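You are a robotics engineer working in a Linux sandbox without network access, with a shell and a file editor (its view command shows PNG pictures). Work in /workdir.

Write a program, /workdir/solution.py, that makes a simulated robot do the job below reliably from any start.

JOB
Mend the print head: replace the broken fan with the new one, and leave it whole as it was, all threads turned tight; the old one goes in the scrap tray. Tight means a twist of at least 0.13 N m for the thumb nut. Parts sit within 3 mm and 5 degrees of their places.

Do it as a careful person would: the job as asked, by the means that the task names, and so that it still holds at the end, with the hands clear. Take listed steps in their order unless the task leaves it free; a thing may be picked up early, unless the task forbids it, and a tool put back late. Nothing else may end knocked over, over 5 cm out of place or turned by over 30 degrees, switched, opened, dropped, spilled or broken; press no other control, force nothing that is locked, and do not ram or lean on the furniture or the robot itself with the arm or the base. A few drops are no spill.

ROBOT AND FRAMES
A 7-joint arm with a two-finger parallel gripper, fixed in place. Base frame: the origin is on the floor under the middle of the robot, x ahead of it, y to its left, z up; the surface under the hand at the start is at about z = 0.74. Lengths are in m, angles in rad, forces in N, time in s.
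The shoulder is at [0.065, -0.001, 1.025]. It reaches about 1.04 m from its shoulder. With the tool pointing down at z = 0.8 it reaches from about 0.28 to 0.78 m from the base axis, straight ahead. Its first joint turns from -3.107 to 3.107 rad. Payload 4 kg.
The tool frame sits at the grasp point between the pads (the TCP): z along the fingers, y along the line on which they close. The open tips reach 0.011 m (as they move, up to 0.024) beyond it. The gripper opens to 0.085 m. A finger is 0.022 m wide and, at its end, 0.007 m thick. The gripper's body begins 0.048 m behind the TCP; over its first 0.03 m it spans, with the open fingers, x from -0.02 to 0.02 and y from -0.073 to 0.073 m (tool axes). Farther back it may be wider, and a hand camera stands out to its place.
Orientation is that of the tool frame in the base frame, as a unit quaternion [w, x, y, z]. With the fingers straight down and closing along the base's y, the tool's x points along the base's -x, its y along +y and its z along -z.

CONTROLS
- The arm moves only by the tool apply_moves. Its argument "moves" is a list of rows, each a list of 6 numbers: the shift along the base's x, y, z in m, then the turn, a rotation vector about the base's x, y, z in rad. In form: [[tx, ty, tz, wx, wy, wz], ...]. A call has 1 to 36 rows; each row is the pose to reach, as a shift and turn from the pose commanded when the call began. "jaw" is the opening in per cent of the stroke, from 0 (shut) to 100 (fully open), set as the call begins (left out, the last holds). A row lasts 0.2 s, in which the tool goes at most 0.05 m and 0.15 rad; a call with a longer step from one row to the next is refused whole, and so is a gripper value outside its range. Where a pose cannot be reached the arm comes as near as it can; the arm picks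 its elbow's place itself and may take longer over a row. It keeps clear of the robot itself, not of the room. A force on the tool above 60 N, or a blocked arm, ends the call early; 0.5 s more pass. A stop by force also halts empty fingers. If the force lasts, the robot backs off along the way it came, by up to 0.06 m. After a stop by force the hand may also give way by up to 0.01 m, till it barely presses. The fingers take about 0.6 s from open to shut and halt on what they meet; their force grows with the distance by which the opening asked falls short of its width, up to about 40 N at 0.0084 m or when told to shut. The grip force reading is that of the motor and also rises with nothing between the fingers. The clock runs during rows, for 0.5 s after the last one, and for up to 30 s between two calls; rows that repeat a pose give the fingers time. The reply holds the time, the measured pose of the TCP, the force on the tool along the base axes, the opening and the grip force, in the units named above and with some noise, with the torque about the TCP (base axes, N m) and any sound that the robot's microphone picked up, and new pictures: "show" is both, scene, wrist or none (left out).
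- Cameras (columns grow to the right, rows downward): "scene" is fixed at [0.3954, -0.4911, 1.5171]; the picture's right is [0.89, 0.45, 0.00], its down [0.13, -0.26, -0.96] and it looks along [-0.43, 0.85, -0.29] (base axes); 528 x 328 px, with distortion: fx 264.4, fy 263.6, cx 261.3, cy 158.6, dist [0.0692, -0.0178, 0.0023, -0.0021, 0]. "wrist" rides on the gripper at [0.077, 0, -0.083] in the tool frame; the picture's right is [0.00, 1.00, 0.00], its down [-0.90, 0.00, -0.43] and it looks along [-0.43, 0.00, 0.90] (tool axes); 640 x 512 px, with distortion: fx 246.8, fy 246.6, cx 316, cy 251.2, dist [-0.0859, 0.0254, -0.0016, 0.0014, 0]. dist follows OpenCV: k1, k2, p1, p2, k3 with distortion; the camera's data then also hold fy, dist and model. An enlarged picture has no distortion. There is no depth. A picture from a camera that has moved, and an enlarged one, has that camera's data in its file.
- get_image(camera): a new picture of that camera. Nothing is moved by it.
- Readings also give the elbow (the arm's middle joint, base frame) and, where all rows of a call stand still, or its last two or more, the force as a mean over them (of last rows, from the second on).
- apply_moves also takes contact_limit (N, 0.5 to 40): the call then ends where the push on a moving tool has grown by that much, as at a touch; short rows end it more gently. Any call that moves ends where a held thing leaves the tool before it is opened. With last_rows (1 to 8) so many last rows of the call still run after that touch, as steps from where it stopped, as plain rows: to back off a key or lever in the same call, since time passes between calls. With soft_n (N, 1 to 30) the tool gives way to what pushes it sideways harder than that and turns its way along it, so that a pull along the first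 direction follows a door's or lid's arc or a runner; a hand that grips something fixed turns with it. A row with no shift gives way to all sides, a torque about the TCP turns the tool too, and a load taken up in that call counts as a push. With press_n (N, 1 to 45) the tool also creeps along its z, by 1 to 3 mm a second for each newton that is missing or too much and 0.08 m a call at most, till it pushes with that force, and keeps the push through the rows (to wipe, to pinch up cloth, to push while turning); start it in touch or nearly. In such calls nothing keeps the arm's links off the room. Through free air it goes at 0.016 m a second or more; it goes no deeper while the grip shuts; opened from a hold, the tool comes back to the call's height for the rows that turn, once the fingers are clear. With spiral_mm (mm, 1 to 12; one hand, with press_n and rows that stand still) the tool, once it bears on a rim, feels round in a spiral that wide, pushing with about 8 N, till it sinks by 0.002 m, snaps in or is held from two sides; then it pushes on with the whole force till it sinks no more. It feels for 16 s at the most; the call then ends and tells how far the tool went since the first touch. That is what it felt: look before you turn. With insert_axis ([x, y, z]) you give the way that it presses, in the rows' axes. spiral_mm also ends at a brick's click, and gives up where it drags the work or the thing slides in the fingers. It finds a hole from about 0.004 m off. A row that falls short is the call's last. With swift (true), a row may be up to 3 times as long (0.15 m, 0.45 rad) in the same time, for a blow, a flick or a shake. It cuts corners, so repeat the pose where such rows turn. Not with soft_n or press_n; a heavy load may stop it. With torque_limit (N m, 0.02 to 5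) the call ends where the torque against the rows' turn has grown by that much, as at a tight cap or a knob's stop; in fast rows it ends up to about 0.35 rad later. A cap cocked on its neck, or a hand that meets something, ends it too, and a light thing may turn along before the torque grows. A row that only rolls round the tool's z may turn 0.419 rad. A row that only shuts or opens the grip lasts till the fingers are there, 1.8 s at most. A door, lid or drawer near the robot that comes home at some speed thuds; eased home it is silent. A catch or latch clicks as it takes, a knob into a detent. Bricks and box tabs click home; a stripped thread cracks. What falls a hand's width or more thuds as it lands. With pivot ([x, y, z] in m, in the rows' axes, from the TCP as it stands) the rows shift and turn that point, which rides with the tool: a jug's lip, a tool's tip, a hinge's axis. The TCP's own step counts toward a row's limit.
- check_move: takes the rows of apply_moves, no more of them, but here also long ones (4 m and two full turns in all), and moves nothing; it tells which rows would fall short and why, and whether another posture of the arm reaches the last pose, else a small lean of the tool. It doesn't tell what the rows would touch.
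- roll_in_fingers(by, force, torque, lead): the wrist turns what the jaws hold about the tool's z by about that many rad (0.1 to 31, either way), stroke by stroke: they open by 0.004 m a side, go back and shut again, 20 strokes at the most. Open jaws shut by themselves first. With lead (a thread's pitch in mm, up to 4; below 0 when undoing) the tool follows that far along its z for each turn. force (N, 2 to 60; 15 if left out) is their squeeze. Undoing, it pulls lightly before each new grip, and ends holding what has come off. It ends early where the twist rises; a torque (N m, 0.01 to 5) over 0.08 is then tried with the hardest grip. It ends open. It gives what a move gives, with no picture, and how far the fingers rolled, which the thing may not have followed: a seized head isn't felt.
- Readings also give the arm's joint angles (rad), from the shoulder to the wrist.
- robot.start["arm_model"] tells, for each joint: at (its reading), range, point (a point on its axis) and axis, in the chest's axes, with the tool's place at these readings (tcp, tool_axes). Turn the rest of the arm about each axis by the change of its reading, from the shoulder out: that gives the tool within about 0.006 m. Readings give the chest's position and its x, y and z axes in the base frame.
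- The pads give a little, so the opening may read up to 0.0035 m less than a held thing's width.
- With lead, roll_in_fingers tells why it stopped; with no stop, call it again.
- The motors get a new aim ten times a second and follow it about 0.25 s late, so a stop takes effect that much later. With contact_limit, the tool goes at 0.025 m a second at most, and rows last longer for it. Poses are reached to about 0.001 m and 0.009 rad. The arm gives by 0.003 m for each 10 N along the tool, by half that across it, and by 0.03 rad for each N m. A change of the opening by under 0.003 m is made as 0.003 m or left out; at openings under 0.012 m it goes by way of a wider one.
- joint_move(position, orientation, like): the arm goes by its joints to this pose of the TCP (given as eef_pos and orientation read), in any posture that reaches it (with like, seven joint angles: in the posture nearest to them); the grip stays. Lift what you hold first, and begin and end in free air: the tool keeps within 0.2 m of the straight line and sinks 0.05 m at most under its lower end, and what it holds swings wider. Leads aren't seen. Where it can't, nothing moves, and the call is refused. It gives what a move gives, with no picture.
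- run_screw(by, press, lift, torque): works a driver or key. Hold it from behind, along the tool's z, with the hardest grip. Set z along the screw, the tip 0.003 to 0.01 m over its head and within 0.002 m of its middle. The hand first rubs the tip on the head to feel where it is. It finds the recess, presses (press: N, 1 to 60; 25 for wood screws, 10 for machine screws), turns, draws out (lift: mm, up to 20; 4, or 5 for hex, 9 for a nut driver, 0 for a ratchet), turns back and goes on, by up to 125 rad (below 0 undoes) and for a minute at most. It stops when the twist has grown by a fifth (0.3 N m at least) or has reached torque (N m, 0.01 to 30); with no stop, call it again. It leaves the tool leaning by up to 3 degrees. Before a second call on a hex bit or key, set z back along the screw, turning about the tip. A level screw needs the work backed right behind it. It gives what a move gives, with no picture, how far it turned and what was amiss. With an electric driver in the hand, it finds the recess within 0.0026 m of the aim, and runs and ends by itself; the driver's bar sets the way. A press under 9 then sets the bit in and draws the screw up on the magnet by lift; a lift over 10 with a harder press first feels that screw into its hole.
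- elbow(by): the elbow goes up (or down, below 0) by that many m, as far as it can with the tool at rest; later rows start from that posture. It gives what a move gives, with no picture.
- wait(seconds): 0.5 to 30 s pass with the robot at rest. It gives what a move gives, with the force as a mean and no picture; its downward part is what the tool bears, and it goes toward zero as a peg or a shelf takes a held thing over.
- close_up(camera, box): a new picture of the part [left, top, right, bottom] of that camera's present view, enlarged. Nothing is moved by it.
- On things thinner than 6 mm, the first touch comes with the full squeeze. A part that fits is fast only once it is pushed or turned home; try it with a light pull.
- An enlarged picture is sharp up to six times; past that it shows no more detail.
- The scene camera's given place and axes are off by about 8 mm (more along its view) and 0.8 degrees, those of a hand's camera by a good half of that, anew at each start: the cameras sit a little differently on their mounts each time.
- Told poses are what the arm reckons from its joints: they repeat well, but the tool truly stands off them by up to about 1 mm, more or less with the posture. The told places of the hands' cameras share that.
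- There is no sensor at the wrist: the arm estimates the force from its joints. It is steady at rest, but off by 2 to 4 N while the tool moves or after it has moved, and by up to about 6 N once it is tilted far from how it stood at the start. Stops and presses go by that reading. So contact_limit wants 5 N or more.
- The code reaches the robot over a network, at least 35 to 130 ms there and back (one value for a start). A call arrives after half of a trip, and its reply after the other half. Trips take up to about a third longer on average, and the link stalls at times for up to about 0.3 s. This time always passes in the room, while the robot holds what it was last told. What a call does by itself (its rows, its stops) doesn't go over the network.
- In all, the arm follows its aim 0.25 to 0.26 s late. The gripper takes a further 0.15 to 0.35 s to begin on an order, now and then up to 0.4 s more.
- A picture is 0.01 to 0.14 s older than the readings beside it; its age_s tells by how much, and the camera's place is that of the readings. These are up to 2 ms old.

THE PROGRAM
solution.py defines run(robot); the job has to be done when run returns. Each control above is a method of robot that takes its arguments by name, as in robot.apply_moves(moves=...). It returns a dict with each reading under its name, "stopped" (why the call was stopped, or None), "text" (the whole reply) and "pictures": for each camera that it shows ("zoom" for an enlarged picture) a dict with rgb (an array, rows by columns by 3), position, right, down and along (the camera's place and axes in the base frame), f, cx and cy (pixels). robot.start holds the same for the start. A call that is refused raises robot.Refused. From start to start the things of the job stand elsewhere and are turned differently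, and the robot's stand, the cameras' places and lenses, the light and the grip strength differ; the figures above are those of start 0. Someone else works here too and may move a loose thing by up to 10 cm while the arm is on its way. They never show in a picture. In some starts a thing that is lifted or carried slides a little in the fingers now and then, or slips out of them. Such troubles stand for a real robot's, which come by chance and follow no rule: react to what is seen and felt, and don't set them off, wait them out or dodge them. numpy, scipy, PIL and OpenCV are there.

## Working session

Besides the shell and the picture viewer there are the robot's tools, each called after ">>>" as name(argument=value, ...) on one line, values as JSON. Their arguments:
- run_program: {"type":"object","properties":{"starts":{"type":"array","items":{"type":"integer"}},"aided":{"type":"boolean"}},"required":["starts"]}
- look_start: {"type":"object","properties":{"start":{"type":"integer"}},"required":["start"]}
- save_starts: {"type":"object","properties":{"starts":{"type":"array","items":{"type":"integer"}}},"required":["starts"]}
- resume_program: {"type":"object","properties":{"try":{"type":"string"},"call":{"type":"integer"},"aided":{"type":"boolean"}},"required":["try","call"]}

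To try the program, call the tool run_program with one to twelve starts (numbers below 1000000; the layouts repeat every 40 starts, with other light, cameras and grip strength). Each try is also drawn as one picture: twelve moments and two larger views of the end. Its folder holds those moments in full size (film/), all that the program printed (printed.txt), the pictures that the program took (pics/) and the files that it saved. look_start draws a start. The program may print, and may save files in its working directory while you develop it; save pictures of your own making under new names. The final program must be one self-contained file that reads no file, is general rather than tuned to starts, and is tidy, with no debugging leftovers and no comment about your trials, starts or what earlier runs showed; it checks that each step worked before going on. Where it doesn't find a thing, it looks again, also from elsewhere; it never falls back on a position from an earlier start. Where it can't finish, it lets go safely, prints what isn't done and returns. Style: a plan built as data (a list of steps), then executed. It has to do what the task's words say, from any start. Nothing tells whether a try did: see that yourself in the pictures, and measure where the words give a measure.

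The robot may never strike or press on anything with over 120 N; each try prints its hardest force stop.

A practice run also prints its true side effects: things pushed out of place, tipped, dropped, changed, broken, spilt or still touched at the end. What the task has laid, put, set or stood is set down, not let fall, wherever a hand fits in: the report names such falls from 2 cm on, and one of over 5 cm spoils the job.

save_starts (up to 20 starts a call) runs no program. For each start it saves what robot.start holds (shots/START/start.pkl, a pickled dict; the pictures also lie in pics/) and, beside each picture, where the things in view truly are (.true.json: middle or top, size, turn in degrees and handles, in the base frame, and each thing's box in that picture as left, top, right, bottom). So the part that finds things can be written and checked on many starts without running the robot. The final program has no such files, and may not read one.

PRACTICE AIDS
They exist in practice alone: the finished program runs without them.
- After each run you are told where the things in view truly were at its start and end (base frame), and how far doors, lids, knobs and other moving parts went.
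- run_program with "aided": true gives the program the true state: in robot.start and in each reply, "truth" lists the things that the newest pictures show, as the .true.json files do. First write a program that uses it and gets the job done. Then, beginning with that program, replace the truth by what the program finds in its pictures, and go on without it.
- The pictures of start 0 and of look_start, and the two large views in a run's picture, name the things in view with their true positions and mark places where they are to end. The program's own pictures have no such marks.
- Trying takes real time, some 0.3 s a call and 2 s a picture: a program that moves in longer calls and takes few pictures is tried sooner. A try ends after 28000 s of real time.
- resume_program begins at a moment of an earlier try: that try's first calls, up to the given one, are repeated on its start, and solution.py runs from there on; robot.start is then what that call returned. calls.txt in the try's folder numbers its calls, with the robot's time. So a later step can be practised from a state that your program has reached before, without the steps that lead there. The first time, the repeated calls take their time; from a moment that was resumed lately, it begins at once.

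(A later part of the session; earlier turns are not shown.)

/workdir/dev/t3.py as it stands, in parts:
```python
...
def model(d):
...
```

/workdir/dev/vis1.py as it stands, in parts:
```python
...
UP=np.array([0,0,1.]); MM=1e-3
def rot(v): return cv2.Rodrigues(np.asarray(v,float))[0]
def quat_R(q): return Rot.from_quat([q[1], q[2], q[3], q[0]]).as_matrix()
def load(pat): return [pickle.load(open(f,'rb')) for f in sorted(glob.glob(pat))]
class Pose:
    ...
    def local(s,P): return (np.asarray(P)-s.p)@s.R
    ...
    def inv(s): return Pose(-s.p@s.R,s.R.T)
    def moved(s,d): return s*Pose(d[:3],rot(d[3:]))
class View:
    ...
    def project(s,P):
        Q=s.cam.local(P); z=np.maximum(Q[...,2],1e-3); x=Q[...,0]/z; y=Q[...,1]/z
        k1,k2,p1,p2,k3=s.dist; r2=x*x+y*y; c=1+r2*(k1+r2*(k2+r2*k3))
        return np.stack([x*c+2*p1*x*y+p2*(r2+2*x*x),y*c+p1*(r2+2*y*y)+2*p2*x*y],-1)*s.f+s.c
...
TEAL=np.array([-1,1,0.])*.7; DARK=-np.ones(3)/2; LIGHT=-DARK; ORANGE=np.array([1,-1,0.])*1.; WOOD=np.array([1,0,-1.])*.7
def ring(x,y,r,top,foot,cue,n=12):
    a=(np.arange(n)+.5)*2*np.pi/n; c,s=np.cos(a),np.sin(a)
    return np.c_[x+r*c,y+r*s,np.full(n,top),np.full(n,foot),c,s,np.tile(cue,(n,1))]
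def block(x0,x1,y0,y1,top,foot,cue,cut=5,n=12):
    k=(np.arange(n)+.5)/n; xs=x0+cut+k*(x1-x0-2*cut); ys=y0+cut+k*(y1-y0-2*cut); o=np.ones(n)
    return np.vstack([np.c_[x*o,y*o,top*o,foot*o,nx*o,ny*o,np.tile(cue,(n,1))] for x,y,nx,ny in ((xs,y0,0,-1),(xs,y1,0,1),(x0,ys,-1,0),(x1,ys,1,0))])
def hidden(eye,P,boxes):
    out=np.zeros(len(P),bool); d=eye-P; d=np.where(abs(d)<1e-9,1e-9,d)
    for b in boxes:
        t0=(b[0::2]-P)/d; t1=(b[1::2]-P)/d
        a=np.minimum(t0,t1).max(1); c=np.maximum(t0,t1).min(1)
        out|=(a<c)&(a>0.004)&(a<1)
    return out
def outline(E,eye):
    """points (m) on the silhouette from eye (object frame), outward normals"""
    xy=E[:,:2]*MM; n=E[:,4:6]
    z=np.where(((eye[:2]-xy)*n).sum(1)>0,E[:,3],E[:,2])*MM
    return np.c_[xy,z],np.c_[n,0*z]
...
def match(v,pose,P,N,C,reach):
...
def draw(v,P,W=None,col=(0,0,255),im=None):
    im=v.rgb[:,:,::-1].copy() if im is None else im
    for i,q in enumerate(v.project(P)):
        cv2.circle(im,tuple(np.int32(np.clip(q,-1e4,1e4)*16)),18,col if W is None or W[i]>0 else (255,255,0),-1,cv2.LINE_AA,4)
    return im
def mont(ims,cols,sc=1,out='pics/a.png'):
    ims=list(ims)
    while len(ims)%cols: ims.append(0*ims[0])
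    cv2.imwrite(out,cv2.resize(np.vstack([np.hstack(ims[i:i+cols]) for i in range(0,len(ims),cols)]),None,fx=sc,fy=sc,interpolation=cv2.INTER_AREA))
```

View /workdir/pics/a.png

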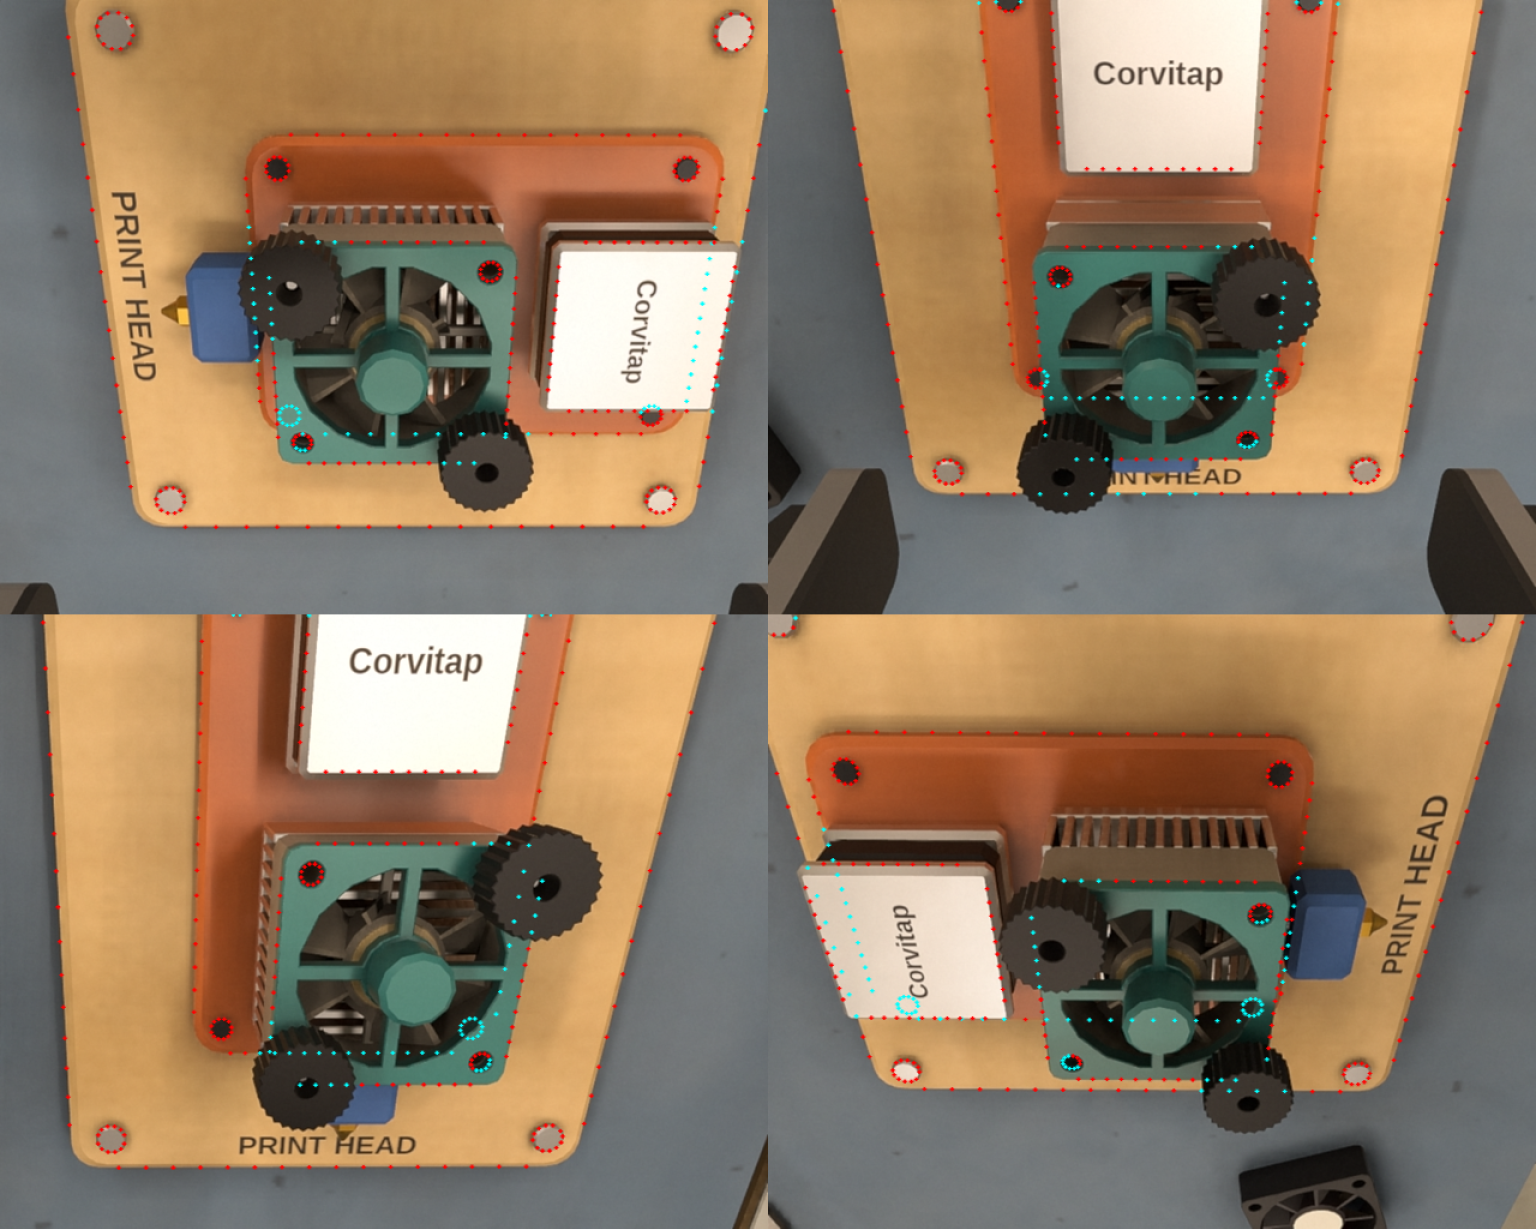

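```bash
cd /workdir; cat >> dev/vis1.py <<'E'
def plate(x0,x1,y0,y1,r,top,foot,cue,n=12,m=3):
    a=(np.arange(4*m)+.5)*np.pi/2/m; c,s=np.cos(a),np.sin(a)
    corners=np.c_[np.where(c>0,x1-r,x0+r)+r*c,np.where(s>0,y1-r,y0+r)+r*s,np.full(4*m,top),np.full(4*m,foot),c,s,np.tile(cue,(4*m,1))]
    return np.vstack([block(x0,x1,y0,y1,top,foot,cue,r,n),corners])
HEAD=np.vstack([block(-75.2,75.2,-75.1,90.2,16,0.5,WOOD,10,16),*[ring(x,y,3.9,21,19.5,-WOOD) for x in(-63,63) for y in (-62.8,78)],
   block(-39.9,39.9,-34.9,79.9,23,20.5,ORANGE,8,16),*[ring(x,y,2.7,26,25,DARK) for x in(-33,33) for y in (-27,70)]])
BOX=np.array([[-25,25,-25,25,20,62.5],[-21,21,37,79,20,47],[-11,11,-53,-30,20,44],[-30,-10,-30,-10,63.5,76],[10,30,10,30,63.5,76]])*MM
def fit(v,E,pose,sigma,boxes=(),reaches=(12,7,4,3),mask=None):
    d=np.zeros(6); sigma=np.array(sigma,float)
    for reach in reaches:
        cur=pose.moved(d*sigma); eye=cur.local(v.cam.p); P,N=outline(E,eye); q,n,w=match(v,cur,P,N,E[:,6:],reach); w=w*~hidden(eye,P,boxes)
        if mask is not None: w=w*mask(cur(P))
        f=lambda d:np.r_[((v.project(pose.moved(d*sigma)(P))-q)*n).sum(1)*w,d*.5]
        s=least_squares(f,d,loss='cauchy',f_scale=max(.6,reach/6),max_nfev=12,diff_step=None); d=s.x
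    r=s.fun[:-6]
    return pose.moved(d*sigma),w*(abs(r)<1.5*w),np.median(abs(r[w>0]))
E
cat > dev/t4.py <<'E'
import sys; sys.path.insert(0,'dev')
from vis1 import *
m0=np.load('dev/m1.npy')
fs=sorted(f for f in glob.glob('runs/010_start0/*.pkl') if any(k in f for k in ('cal','overnut','nutheld.','nonuts','noguard','bare','fanheld.','guardheld.')))
H=Pose([0.41012,0.35355,0.74],rot(UP*np.radians(-45)))
meas=[]
for f in fs:
    v=View(pickle.load(open(f,'rb')),m0)
    G,w,e=fit(v,HEAD,H,[.003]*3+[.003]*3,BOX)
    print(f[-16:],H.local(G.p)*1e3,Rot.from_matrix(H.R.T@G.R).as_rotvec()*1e3,(w>0).sum(),round(e,2),v.pic['last']['joint angles'])
    meas.append((v,v.cam.inv()*G))
S=np.array([[20,20,70],[-20,-20,70],[0,0,20]])*MM
def res(x,use):
    return np.concatenate([((v.told.moved(x[:6]*MM)*c)(S)-H.moved(x[6:]*MM)(S)).ravel()*1e3 for v,c in use]+[x[:6]/10,x[6:]/[9,9,2,3,3,20]])
s=least_squares(res,np.r_[m0*1e3,np.zeros(6)],args=(meas[:8],)); print(s.x)
print(res(s.x,meas)[:-12].reshape(-1,9))
E
time python3 dev/t4.py
```

```text
art0/002_cal.pkl [-0.64  1.1   0.18] [ 0.97 -1.75 -0.42] 147 0.11 [0.874, 0.579, 0.136, 1.555, -0.087, 1.012, 1.642]
art0/003_cal.pkl [-0.34  0.67 -0.01] [ 1.52 -1.43  0.29] 100 0.13 [0.93, 0.585, 0.33, 1.731, -0.239, 0.866, 1.08]
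art0/004_cal.pkl [-0.3   0.18  0.11] [ 0.34 -0.69 -0.12] 111 0.09 [1.121, 0.679, 0.538, 1.607, -0.396, 0.97, 0.332]
art0/005_cal.pkl [ 0.1   0.31 -0.13] [ 0.33 -1.69  0.17] 108 0.08 [1.077, 0.531, 0.602, 1.62, -0.325, 1.094, 0.398]
art0/006_cal.pkl [-0.33  0.31  0.22] [-0.1   1.4  -0.51] 106 0.12 [1.251, 0.595, 0.546, 1.691, -0.361, 0.958, 0.211]
art0/007_cal.pkl [-0.63 -0.48 -0.13] [ 1.22 -0.34  0.04] 136 0.09 [1.501, 0.679, 0.864, 1.847, -0.478, 0.644, -0.459]
art0/008_cal.pkl [-0.65 -0.54 -0.29] [ 1.91  0.5  -0.25] 118 0.16 [1.072, 0.738, 0.782, 1.587, -0.822, 1.248, -0.813]
art0/009_cal.pkl [-1.23 -0.69  0.09] [ 1.77 -0.96  0.08] 159 0.1 [1.45, 0.764, 0.937, 1.585, -0.66, 1.134, -1.148]
/010_overnut.pkl [-1.09 -0.73 -0.04] [ 1.52 -0.64 -0.05] 101 0.15 [1.375, 0.761, 0.897, 1.7, -0.679, 1.025, -1.026]
/011_nutheld.pkl [-0.21  0.02 -0.01] [ 0.26 -1.12  0.19] 61 0.19 [0.641, 0.627, -0.295, 1.66, 0.223, 0.89, -0.239]
/014_overnut.pkl [-1.22 -0.55 -0.09] [0.9  0.87 0.07] 64 0.14 [0.831, 0.688, 0.131, 1.536, -0.101, 0.922, -1.454]
/015_nutheld.pkl [-0.44  0.11 -0.12] [ 1.04  2.23 -0.2 ] 61 0.12 [0.517, 0.716, -0.389, 1.51, 0.302, 0.976, -0.204]
0/018_nonuts.pkl [-0.14 -0.03 -0.21] [ 0.68  0.05 -0.55] 104 0.12 [0.571, 0.672, -0.353, 1.587, 0.272, 0.934, -0.23]
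0/019_nonuts.pkl [-0.46  0.6   0.09] [-0.44 -0.05 -1.12] 108 0.12 [0.449, 0.733, -0.565, 1.593, 0.461, 0.951, 0.398]
20_guardheld.pkl [-0.34  0.56 -0.02] [ 0.13  0.84 -0.57] 58 0.09 [0.45, 0.731, -0.564, 1.593, 0.459, 0.951, 0.407]
/023_noguard.pkl [-0.02 -0.06  0.07] [ 0.1  -0.48 -0.72] 103 0.1 [0.572, 0.688, -0.349, 1.595, 0.279, 0.909, -0.234]
/024_noguard.pkl [-0.29  0.67  0.03] [ 1.06 -1.06 -0.29] 119 0.14 [0.374, 0.681, -0.586, 1.665, 0.445, 0.927, 0.442]
rt0/029_bare.pkl [-0.39  0.01 -0.23] [ 1.17 -0.52 -0.48] 81 0.1 [0.583, 0.682, -0.332, 1.6, 0.267, 0.904, -0.222]
rt0/030_bare.pkl [-0.42  0.42  0.05] [ 1.07 -1.21 -0.24] 120 0.1 [0.387, 0.679, -0.569, 1.658, 0.438, 0.935, 0.449]
rt0/031_bare.pkl [-0.9  -0.45  0.04] [ 2.01  2.42 -0.42] 115 0.14 [0.543, 0.677, -0.096, 1.581, -0.295, 0.958, -1.225]
/035_fanheld.pkl [-0.38  1.5  -0.08] [ 0.27 -0.8  -0.96] 50 0.1 [0.572, 0.684, -0.346, 1.599, 0.274, 0.909, -0.23]
/036_fanheld.pkl [-0.44  8.65  0.09] [ 0.95  0.32 -0.23] 49 0.1 [0.579, 0.7, -0.337, 1.614, 0.284, 0.871, -0.239]
[-1.15 -3.82  1.28  2.16  1.34 -1.54 -0.99  0.2  -0.74  0.09  0.08 -0.4 ]
[[ 0.14 -0.12  0.2   0.14 -0.1   0.15  0.18 -0.26  0.18]
 [-0.06 -0.04 -0.06 -0.06 -0.06 -0.04 -0.08 -0.09 -0.05]
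 [-0.04  0.09  0.06 -0.04  0.1   0.14 -0.12  0.13  0.1 ]
 [ 0.15  0.04 -0.06  0.15  0.03 -0.01  0.1   0.04 -0.04]
 [ 0.11  0.11 -0.03  0.11  0.14  0.16 -0.06  0.23  0.07]
 [-0.01 -0.01 -0.06 -0.01 -0.06 -0.08  0.    0.11 -0.07]
 [ 0.07 -0.24 -0.23  0.07 -0.19 -0.35  0.17 -0.03 -0.29]
 [-0.36  0.01  0.13 -0.36  0.01 -0.04 -0.2   0.15  0.04]
 [-0.29 -0.19  0.07 -0.29 -0.19 -0.08 -0.16 -0.05 -0.01]
 [-0.1  -0.07 -0.12 -0.1  -0.08 -0.05 -0.17 -0.05 -0.08]
 [-0.14  0.01 -0.09 -0.14  0.   -0.16 -0.08  0.18 -0.13]
 [-0.08 -0.04 -0.14 -0.08 -0.02  0.03 -0.23  0.14 -0.06]
 [-0.05 -0.24 -0.27 -0.05 -0.21 -0.16 -0.15 -0.15 -0.21]
 [-0.02 -0.    0.   -0.02  0.06  0.16 -0.15 -0.04  0.08]
 [ 0.06 -0.18 -0.11  0.06 -0.15  0.06 -0.09 -0.18 -0.03]
 [ 0.04 -0.32  0.01  0.04 -0.27  0.12 -0.06 -0.26  0.07]
 [ 0.01 -0.08 -0.02  0.01 -0.06  0.03 -0.04 -0.12  0.01]
 [-0.23 -0.04 -0.26 -0.23 -0.01 -0.2  -0.29  0.05 -0.23]
 [-0.26 -0.17 -0.   -0.26 -0.16  0.05 -0.3  -0.21  0.02]
 [ 0.02 -0.15  0.06  0.02 -0.08  0.02  0.06  0.14  0.04]
 [ 0.86  1.05 -0.13  0.86  1.11 -0.04  0.78  1.11 -0.08]
 [ 5.93  6.07  0.02  5.93  6.08  0.13  5.83  6.17  0.08]]
real	0m1.072s
user	0m1.084s
sys	0m0.162s
```

```bash
cd /workdir; cat > dev/t5.py <<'E'
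import sys; sys.path.insert(0,'dev')
from vis1 import *
m=np.array([-1.15,-3.82,1.28,2.16,1.34,-1.54])*MM
H=Pose([0.41012,0.35355,0.74],rot(UP*np.radians(-45))).moved(np.array([-0.99,0.2,-0.74,0.09,0.08,-0.4])*MM)
def V(n): return View(load(f'runs/010_start0/{n:03d}_*.pkl')[0],m)
def tool(v): return Pose(v.pic['last']['eef_pos'],quat_R(v.pic['last']['orientation']))
def pfit(D,model,items,reaches=(10,6,4,3,3),boxes=()):
    keys=list(D); nk=len(keys); x=np.r_[[D[k] for k in keys],np.zeros(6*len(items))]; x0=x.copy()
    def state(x): return model(type('o',(),dict(zip(keys,x)))),[p.moved(x[nk+6*i:nk+6*i+6]*np.array(s)*MM) for i,(v,p,s) in enumerate(items)]
    for reach in reaches:
        E,ps=state(x); M=[]
        for (v,_,_),p in zip(items,ps):
            eye=p.local(v.cam.p); P,N=outline(E,eye); q,n,w=match(v,p,P,N,E[:,6:],reach); M.append((v,eye,q,n,w*~hidden(eye,P,boxes)))
        def res(x):
            E,ps=state(x)
            return np.concatenate([((v.project(p(outline(E,eye)[0]))-q)*n).sum(1)*w for p,(v,eye,q,n,w) in zip(ps,M)]+[(x[:nk]-x0[:nk])/3,x[nk:]])
        s=least_squares(res,x,loss='cauchy',f_scale=max(.7,reach/5),max_nfev=20); x=s.x
    print({k:round(float(a),2) for k,a in zip(keys,x)},np.median(abs(s.fun[s.fun!=0])))
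    E,ps=state(x); ims=[]
    for i,(p,(v,eye,q,n,w)) in enumerate(zip(ps,M)):
        print(x[nk+6*i:nk+6*i+6]*items[i][2],'tool',tool(v).local(p.p)*1e3)
        ims.append(draw(v,p(outline(E,eye)[0]),w))
    return ims
def held(v,z,yaw=0):
    return tool(v)*Pose([0,0,z],np.diag([-1.,1,-1])@rot(UP*yaw))
if __name__=='__main__':
  ims=[]
  fix=[.3]*3+[.1]*3; free=[3,3,3,30,30,30]
  nut=lambda g:np.vstack([ring(0,0,g.r,g.t,g.f,DARK,48),ring(0,0,g.h,g.t2,g.t2,DARK,16)])
  it=[(V(n),H*Pose([s*.02,s*.02,.063]),fix) for n in (2,3,4,5,6,7,8,9,10) for s in(-1,1)]
  it+=[(V(n),held(V(n),0.0265),[3,3,3,1,1,1]) for n in (11,12,15,13)]
  a=pfit(dict(r=9.6,t=13,f=0,h=2.5,t2=13),nut,it); ims+=[a[2],a[-3],a[-2]]
  guard=lambda g:np.vstack([plate(-g.w,g.w,-g.w,g.w,g.r,g.t,g.f,TEAL)]+[ring(x,y,g.h,4,4,DARK) for x in(-20,20) for y in(-20,20)])
  it=[(V(n),H*Pose([0,0,.059]),[1,1,.2,1,1,20]) for n in (2,3,4,5,6,7,8,9,10,18,19)]+[(V(n),held(V(n),0.0295,np.pi/4),free) for n in (20,21)]
  a=pfit(dict(w=25.4,r=4,t=4,f=0.5,h=2.5),guard,it); ims+=a[-3:]
  fan=lambda g:np.vstack([plate(-g.w,g.w,-g.w,g.w,g.r,g.t,g.f,DARK),ring(0,0,g.l,g.lz,g.lz,LIGHT,32)]+[ring(x,y,g.h,15,15,DARK) for x in(-20,20) for y in(-20,20)])
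  v=V(33); t=[t for t in v.pic['truth'] if t['name']=='new fan'][0]; print(t)
  it=[(v,Pose([*t['centre'][:2],0.7393],rot(UP*np.radians(t['yaw']))),[2,2,.3,1,1,20])]+[(V(n),held(V(n),z),free) for n,z in ((34,.0235),(35,.0265),(36,.0265))]+[(V(37),H*Pose([0,0,.044]),[1,1,.3,3,3,20])]
  a=pfit(dict(w=25,r=4,t=15,f=0.5,l=10,lz=15,h=2.5),fan,it,(16,10,6,4,3,3)); ims+=[a[0],a[1],a[3]]
  mont(ims,3,0.85)
E
time python3 dev/t5.py
```

```text
{'r': 9.74, 't': 12.98, 'f': 3.98, 'h': 2.38, 't2': 13.35} 0.3743401555455974
[ 0.33  0.06  0.14 -0.    0.    0.  ] tool [ 20.6  -19.21  97.6 ]
[ 0.32  0.03  0.05 -0.    0.   -0.  ] tool [-19.39  20.77  97.69]
[ 0.13 -0.01 -0.07 -0.   -0.   -0.  ] tool [ 50.98 -28.47  57.93]
[ 0.1  -0.02  0.02 -0.   -0.   -0.  ] tool [50.65 28.07 57.75]
[-0.04 -0.05  0.02  0.   -0.    0.  ] tool [-19.91 -21.33  57.88]
[-0.03 -0.03 -0.01  0.   -0.    0.  ] tool [20.08 18.71 57.78]
[ 0.12  0.03 -0.14 -0.    0.   -0.  ] tool [  9.98 -71.39 128.26]
[ 0.02 -0.02  0.03 -0.    0.    0.  ] tool [ 49.88 -31.45 128.29]
[ 0.02 -0.01 -0.1   0.   -0.    0.  ] tool [10.74 28.62 77.38]
[-0.09 -0.05 -0.02  0.    0.   -0.  ] tool [50.75 68.48 77.35]
[ 0.04 -0.08 -0.07  0.   -0.   -0.  ] tool [-44.76  -0.26  46.9 ]
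[-0.15 -0.18  0.05  0.    0.   -0.  ] tool [ 9.14 -0.52 63.4 ]
[ 0.16 -0.05 -0.21  0.    0.    0.  ] tool [ 2.64 20.5  80.58]
[ 0.22 -0.12  0.03  0.    0.    0.  ] tool [ 41.05 -19.32  68.83]
[-0.21 -0.27 -0.02  0.   -0.    0.  ] tool [39.21 20.31 77.85]
[-0.36 -0.24  0.04  0.   -0.    0.  ] tool [ 78.96 -19.83  77.94]
[ 0.02 -0.37  0.11  0.    0.    0.  ] tool [-1.06  0.35 47.23]
[-0.06 -0.34  0.12  0.   -0.    0.  ] tool [ 38.87 -39.67  47.13]
[ 0.71 -0.5  -1.96  0.01 -0.01  0.  ] tool [-0.71 -0.5  28.46]
[ 0.24 -0.84 -1.69 -0.    0.02 -0.  ] tool [-0.24 -0.84 28.19]
[-0.27 -0.76 -2.32  0.   -0.   -0.  ] tool [ 0.27 -0.76 28.82]
[-0.56 -0.79 -0.56 -0.03  0.01  0.  ] tool [ 0.56 -0.79 27.06]
{'w': 25.37, 'r': 3.45, 't': 3.95, 'f': 0.8, 'h': 2.47} 0.19511200342373503
[ 0.26  0.06  0.5  -0.01 -0.03 -1.89] tool [  0.67   0.79 101.24]
[-0.02  0.06  0.34 -0.02  0.01  0.21] tool [50.96 -0.23 61.47]
[-0.12 -0.03  0.09 -0.04 -0.    1.69] tool [ 0.11 -1.41 61.75]
[-0.04 -0.11 -0.16 -0.   -0.05 -0.07] tool [ 29.81 -51.54 132.38]
[ 0.28 -0.27 -0.56 -0.02 -0.01 -0.8 ] tool [30.51 48.86 81.86]
[-0.08 -0.12  0.01  0.03 -0.    0.99] tool [-18.99  -0.42  58.96]
[ 0.25  0.    0.1   0.07  0.12 -1.36] tool [23.01  0.52 78.33]
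[-0.19 -0.21  0.76 -0.02 -0.05  1.31] tool [59.17  0.2  81.14]
[ 0.08 -0.34  0.61  0.02 -0.04  0.23] tool [ 18.99 -19.69  50.68]
[-0.08 -0.16  0.04  0.05 -0.01  1.92] tool [-0.43 -1.06 61.7 ]
[ 0.06 -0.3  -0.1  -0.01 -0.01 -0.53] tool [ 0.6  -1.43 51.43]
[-1.28  0.58 -0.65  7.26  1.86 -2.34] tool [ 1.31 -0.5  30.15]
[-1.24  0.87 -0.6   4.83  1.41 -3.13] tool [ 1.49 -0.26 30.1 ]
{'name': 'new fan', 'centre': [0.258, 0.414, 0.747], 'size': [0.05, 0.05, 0.015], 'yaw': -24.0, 'tilt': 0, 'foot_top_z': [0.74, 0.755]}
{'w': 24.94, 'r': 3.35, 't': 14.97, 'f': 0.61, 'l': 9.56, 'lz': 14.96, 'h': 2.4} 0.16554778124489258
[-0.65  0.3   0.4   0.19  0.16  7.99] tool [ 0.37 -0.45 70.3 ]
[-0.55 -0.91 -1.09  0.57  2.7   3.61] tool [ 0.55 -0.91 24.59]
[ 0.1  -0.79 -1.92 -2.19 -3.13  0.26] tool [-0.1  -0.79 28.42]
[-0.12 -0.98 -1.44 -1.58 -1.92 -2.49] tool [ 0.12 -0.98 27.94]
[0.64 0.43 0.18 0.11 0.32 0.42] tool [ 0.43 -0.8  28.26]
real	0m23.418s
user	0m33.725s
sys	0m0.312s
```

View /workdir/pics/a.png

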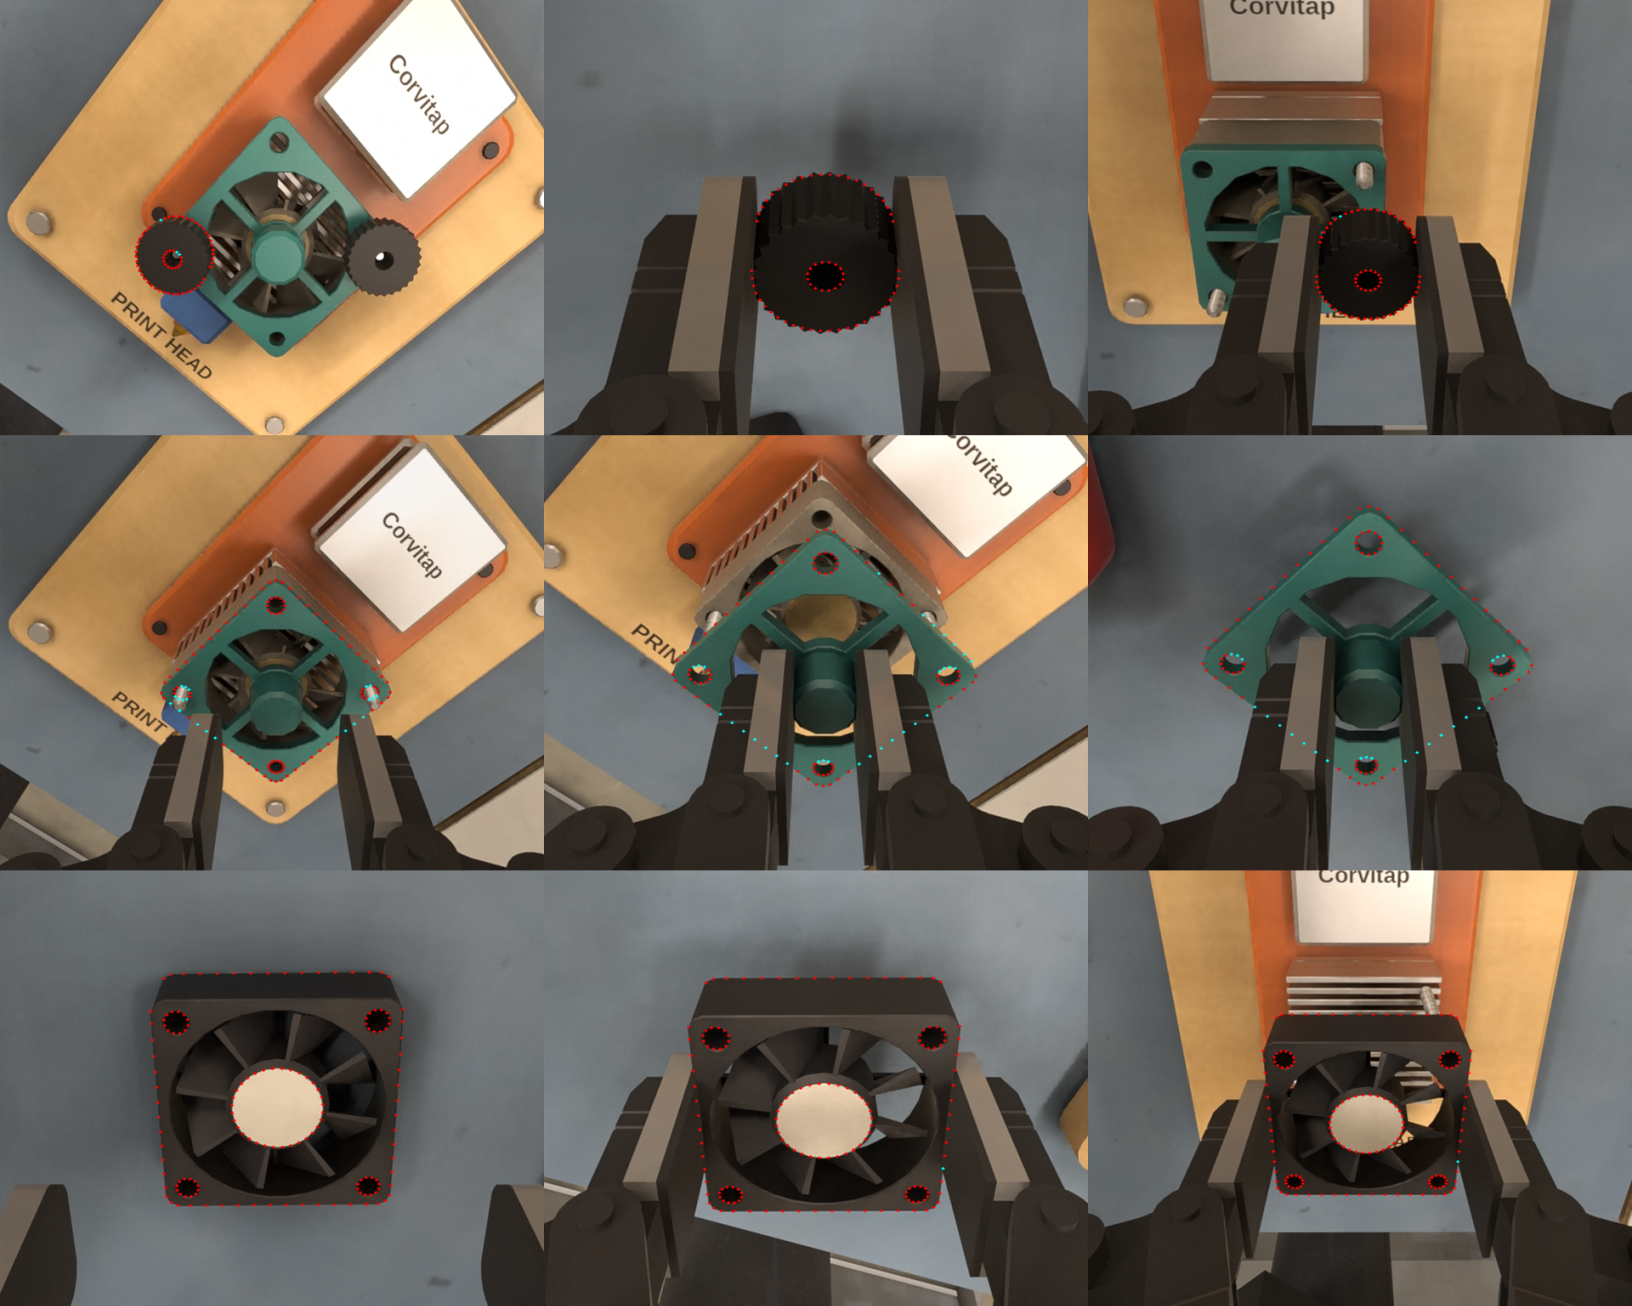

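```bash
cd /workdir; cat > dev/truth.py <<'E'
import json,glob,numpy as np,pickle
def truth(i):
    T={}
    for f in glob.glob(f'shots/{i}/pics/*.true.json'):
        for t in json.load(open(f))['things']:
            k=t['name']
            if k=='thumb nut': T.setdefault(k,[]).append(t)
            elif k not in T or 'centre' in t: T[k]=t
    return T
E
python3 - <<'E'
import sys; sys.path.insert(0,'dev')
from truth import *
from vis1 import *
import matplotlib; matplotlib.use('Agg')
for i in range(40):
    T=truth(i); s=pickle.load(open(f'shots/{i}/start.pkl','rb'))
    g=T['fan guard']; H=Pose([*g['centre'][:2],0.74],rot(UP*np.radians(g['yaw'])))
    j=s['arm_model']; 
    if i==0: print(j, s['chest position'] if 'chest position' in s else s.keys())
    o=f"{i:2d} r={np.hypot(H.p[0]-.065,H.p[1]):.2f} az={np.degrees(np.arctan2(H.p[1],H.p[0]-.065)):.0f} "
    for k in('new fan','scrap tray','print head leaflet'):
        if k in T:
            c=np.array(T[k].get('centre',T[k].get('top'))); l=H.local(c)
            o+=f"| {k[:5]} ({l[0]:.2f},{l[1]:.2f}) yaw {(T[k]['yaw']-g['yaw']+90)%180-90:.0f} r={np.hypot(c[0]-.065,c[1]):.2f} az={np.degrees(np.arctan2(c[1],c[0]-.065)):.0f} "
    print(o, np.round(s['eef_pos'],2))
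E
```

```text
Traceback (most recent call last):
  File "<stdin>", line 4, in <module>
ModuleNotFoundError: No module named 'matplotlib'
```

```bash
cd /workdir; python3 - <<'E'
import sys; sys.path.insert(0,'dev')
from truth import *
from vis1 import *
for i in range(40):
    T=truth(i); s=pickle.load(open(f'shots/{i}/start.pkl','rb'))
    g=T['fan guard']; H=Pose([*g['centre'][:2],0.74],rot(UP*np.radians(g['yaw'])))
    j=s['arm_model']; 
    if i==0: print(j, s.keys())
    o=f"{i:2d} r={np.hypot(H.p[0]-.065,H.p[1]):.2f} az={np.degrees(np.arctan2(H.p[1],H.p[0]-.065)):.0f} "
    for k in('new fan','scrap tray','print head leaflet'):
        if k in T:
            c=np.array(T[k].get('centre',T[k].get('top'))); l=H.local(c)
            o+=f"| {k[:5]} ({l[0]:.2f},{l[1]:.2f}) y{(T[k]['yaw']-g['yaw']+90)%180-90:.0f} r={np.hypot(c[0]-.065,c[1]):.2f} a{np.degrees(np.arctan2(c[1],c[0]-.065)):.0f} "
    print(o, np.round(s['eef_pos'],2))
E
```

```text
{'at': [1.33867, 0.33039, -0.07732, 1.40412, 0.02513, 1.40761, 1.72613], 'range': [[-3.05433, 3.05433], [-2.19911, 2.19911], [-3.05433, 3.05433], [0.03491, 2.53073], [-3.05433, 3.05433], [-2.04204, 2.04204], [-3.05433, 3.05433]], 'point': [[0.06, 0.0, -0.1284], [0.0652, -0.0012, 0.0], [0.0871, 0.0637, 0.199], [0.0965, 0.1311, 0.3982], [0.122, 0.3354, 0.3645], [0.1379, 0.4387, 0.3474], [0.1378, 0.4388, 0.1799]], 'axis': [[0.0, 0.0, 1.0], [-0.9732, 0.2301, 0.0], [-0.0746, -0.3157, -0.9459], [-0.9871, 0.1583, 0.0251], [-0.1523, -0.975, 0.1621], [-0.988, 0.1543, 0.0002], [0.0001, -0.0004, 1.0]], 'slides': [False, False, False, False, False, False, False], 'tcp': [0.1377, 0.4388, 0.0379], 'tool_axes': [[-1.0, -0.0005, 0.0001], [-0.0005, 1.0, 0.0004], [-0.0001, 0.0004, -1.0]]} dict_keys(['stopped', 'text', 'time', 'eef_pos', 'orientation',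 'ft_force', 'ft_torque', 'grip_width', 'finger_force', 'joint angles', 'elbow', 'chest position', 'chest axes', 'pictures', 'arm_model'])
 0 r=0.49 az=46 | new f (-0.15,-0.07) y21 r=0.46 a65 | scrap (-0.33,0.03) y-40 r=0.62 a78  [0.14 0.44 1.06]
 1 r=0.65 az=37 | new f (-0.42,-0.00) y-86 r=0.72 a72 | scrap (-0.29,0.02) y-89 r=0.69 a61  [0.02 0.46 1.03]
 2 r=0.54 az=46 | new f (-0.43,-0.10) y82 r=0.62 a90 | scrap (-0.25,0.00) y-77 r=0.61 a70  [0.12 0.47 1.01]
 3 r=0.62 az=27 | new f (-0.31,-0.08) y23 r=0.53 a57 | scrap (-0.31,0.06) y54 r=0.67 a55  [0.36 0.29 1.02]
 4 r=0.49 az=46 | new f (-0.17,0.02) y-77 r=0.54 a64 | scrap (-0.43,0.05) y-1 r=0.70 a84  [0.45 0.09 1.09]
 5 r=0.56 az=30 | new f (-0.38,-0.00) y4 r=0.59 a69 | scrap (-0.20,0.05) y-74 r=0.59 a50  [0.32 0.33 1.09]
 6 r=0.55 az=40 | new f (-0.43,0.11) y80 r=0.76 a76 | scrap (-0.38,-0.03) y23 r=0.61 a78  [0.03 0.38 1.08]
 7 r=0.66 az=32 | new f (-0.43,-0.07) y-21 r=0.64 a71 | scrap (-0.20,0.07) y-70 r=0.72 a49  [0.46 0.02 1.11]
 8 r=0.50 az=40 | new f (-0.19,-0.08) y70 r=0.44 a65 | scrap (-0.34,-0.03) y14 r=0.55 a77  [0.45 0.08 1.03]
 9 r=0.48 az=-11 | new f (-0.41,-0.07) y0 r=0.51 a38 | scrap (-0.25,0.08) y-75 r=0.57 a16  [0.46 0.05 1.1 ]
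10 r=0.66 az=32 | new f (-0.13,0.03) y-30 r=0.68 a44 | scrap (-0.38,0.01) y76 r=0.70 a65  [0.28 0.25 1.11]
11 r=0.55 az=35 | new f (-0.48,0.02) y77 r=0.69 a79 | scrap (-0.31,0.00) y-77 r=0.59 a67  [0.42 0.17 1.03]
12 r=0.62 az=27 | new f (-0.23,-0.08) y9 r=0.52 a49 | scrap (-0.26,0.05) y-61 r=0.65 a51  [0.46 0.01 1.03]
13 r=0.50 az=40 | new f (-0.44,-0.07) y-52 r=0.58 a89 | scrap (-0.32,-0.08) y7 r=0.49 a79 | print (-0.20,0.28) y8 r=0.79 a57  [0.46 0.29 1.03]
14 r=0.56 az=30 | new f (-0.28,-0.07) y-35 r=0.49 a61 | scrap (-0.28,0.08) y58 r=0.64 a57  [0.33 0.31 1.02]
15 r=0.60 az=41 | new f (-0.46,-0.01) y43 r=0.72 a80 | scrap (-0.29,0.02) y-20 r=0.67 a67  [0.42 0.21 1.11]
16 r=0.56 az=30 | new f (-0.47,-0.08) y-48 r=0.57 a80 | scrap (-0.25,-0.02) y-79 r=0.53 a56  [0.19 0.42 1.06]
17 r=0.56 az=30 | new f (-0.41,-0.05) y-78 r=0.56 a74 | scrap (-0.23,-0.07) y-68 r=0.48 a55 | print (-0.29,0.25) y8 r=0.81 a56  [0.19 0.42 1.01]
18 r=0.56 az=30 | new f (-0.44,0.11) y85 r=0.72 a70 | scrap (-0.31,0.01) y-50 r=0.58 a62  [0.44 0.12 1.01]
19 r=0.60 az=41 | new f (-0.36,0.03) y6 r=0.70 a72 | scrap (-0.23,0.01) y-88 r=0.63 a63  [0.49 0.19 1.11]
20 r=0.66 az=32 | new f (-0.46,0.00) y2 r=0.72 a71 | scrap (-0.27,0.00) y-63 r=0.66 a56  [0.4  0.18 1.07]
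21 r=0.64 az=41 | new f (-0.37,0.10) y-27 r=0.81 a69 | scrap (-0.20,-0.01) y-59 r=0.65 a59  [0.45 0.11 1.12]
22 r=0.67 az=28 | new f (-0.22,-0.01) y-52 r=0.63 a47 | scrap (-0.43,-0.05) y35 r=0.64 a67  [0.49 0.24 1.02]
23 r=0.55 az=40 | new f (-0.39,0.02) y64 r=0.66 a77 | scrap (-0.21,0.10) y64 r=0.67 a60  [0.46 0.03 1.11]
24 r=0.66 az=32 | new f (-0.15,-0.03) y-41 r=0.61 a46 | scrap (-0.29,0.05) y38 r=0.71 a57  [0.3  0.34 1.09]
25 r=0.49 az=46 | new f (-0.45,-0.10) y27 r=0.60 a94 | scrap (-0.19,-0.04) y-69 r=0.50 a68  [0.45 0.11 1.12]
26 r=0.60 az=41 | new f (-0.38,-0.04) y22 r=0.65 a76 | scrap (-0.23,0.08) y18 r=0.69 a60  [0.46 0.25 1.03]
27 r=0.55 az=40 | new f (-0.36,-0.02) y-75 r=0.62 a76 | scrap (-0.19,-0.03) y32 r=0.54 a61  [0.12 0.43 1.01]
28 r=0.50 az=40 | new f (-0.39,-0.08) y66 r=0.54 a85 | scrap (-0.26,0.02) y64 r=0.56 a68  [0.54 0.09 1.01]
29 r=0.51 az=29 | new f (-0.40,0.01) y-87 r=0.57 a72 | scrap (-0.19,0.07) y-22 r=0.57 a49  [0.46 0.04 1.09]
30 r=0.54 az=46 | new f (-0.43,-0.02) y-13 r=0.68 a85 | scrap (-0.29,-0.04) y80 r=0.58 a76  [0.47 0.16 1.08]
31 r=0.58 az=25 | new f (-0.45,0.02) y50 r=0.62 a69 | scrap (-0.27,-0.02) y22 r=0.53 a54  [0.26 0.38 1.06]
32 r=0.65 az=41 | new f (-0.44,-0.00) y0 r=0.75 a77 | scrap (-0.29,0.03) y23 r=0.71 a65  [0.12 0.42 1.1 ]
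33 r=0.54 az=46 | new f (-0.16,0.04) y-69 r=0.61 a61 | scrap (-0.43,0.09) y0 r=0.77 a80  [0.32 0.33 1.03]
34 r=0.60 az=41 | new f (-0.26,-0.02) y4 r=0.61 a66 | scrap (-0.43,-0.03) y34 r=0.69 a79  [0.16 0.34 1.09]
35 r=0.61 az=31 | new f (-0.40,0.02) y-90 r=0.67 a68 | scrap (-0.16,-0.04) y-30 r=0.55 a47  [0.28 0.36 1.04]
36 r=0.67 az=28 | new f (-0.24,-0.01) y51 r=0.64 a49 | scrap (-0.41,-0.07) y-14 r=0.61 a66  [ 0.5  -0.07  1.06]
37 r=0.64 az=41 | new f (-0.32,-0.04) y-80 r=0.67 a69 | scrap (-0.45,-0.03) y34 r=0.74 a78  [0.18 0.42 1.08]
38 r=0.65 az=37 | new f (-0.21,0.04) y16 r=0.69 a55 | scrap (-0.40,0.01) y10 r=0.72 a70  [0.46 0.03 1.06]
39 r=0.54 az=46 | new f (-0.20,0.00) y40 r=0.58 a66 | scrap (-0.40,-0.03) y43 r=0.65 a83  [0.43 0.17 1.07]
```

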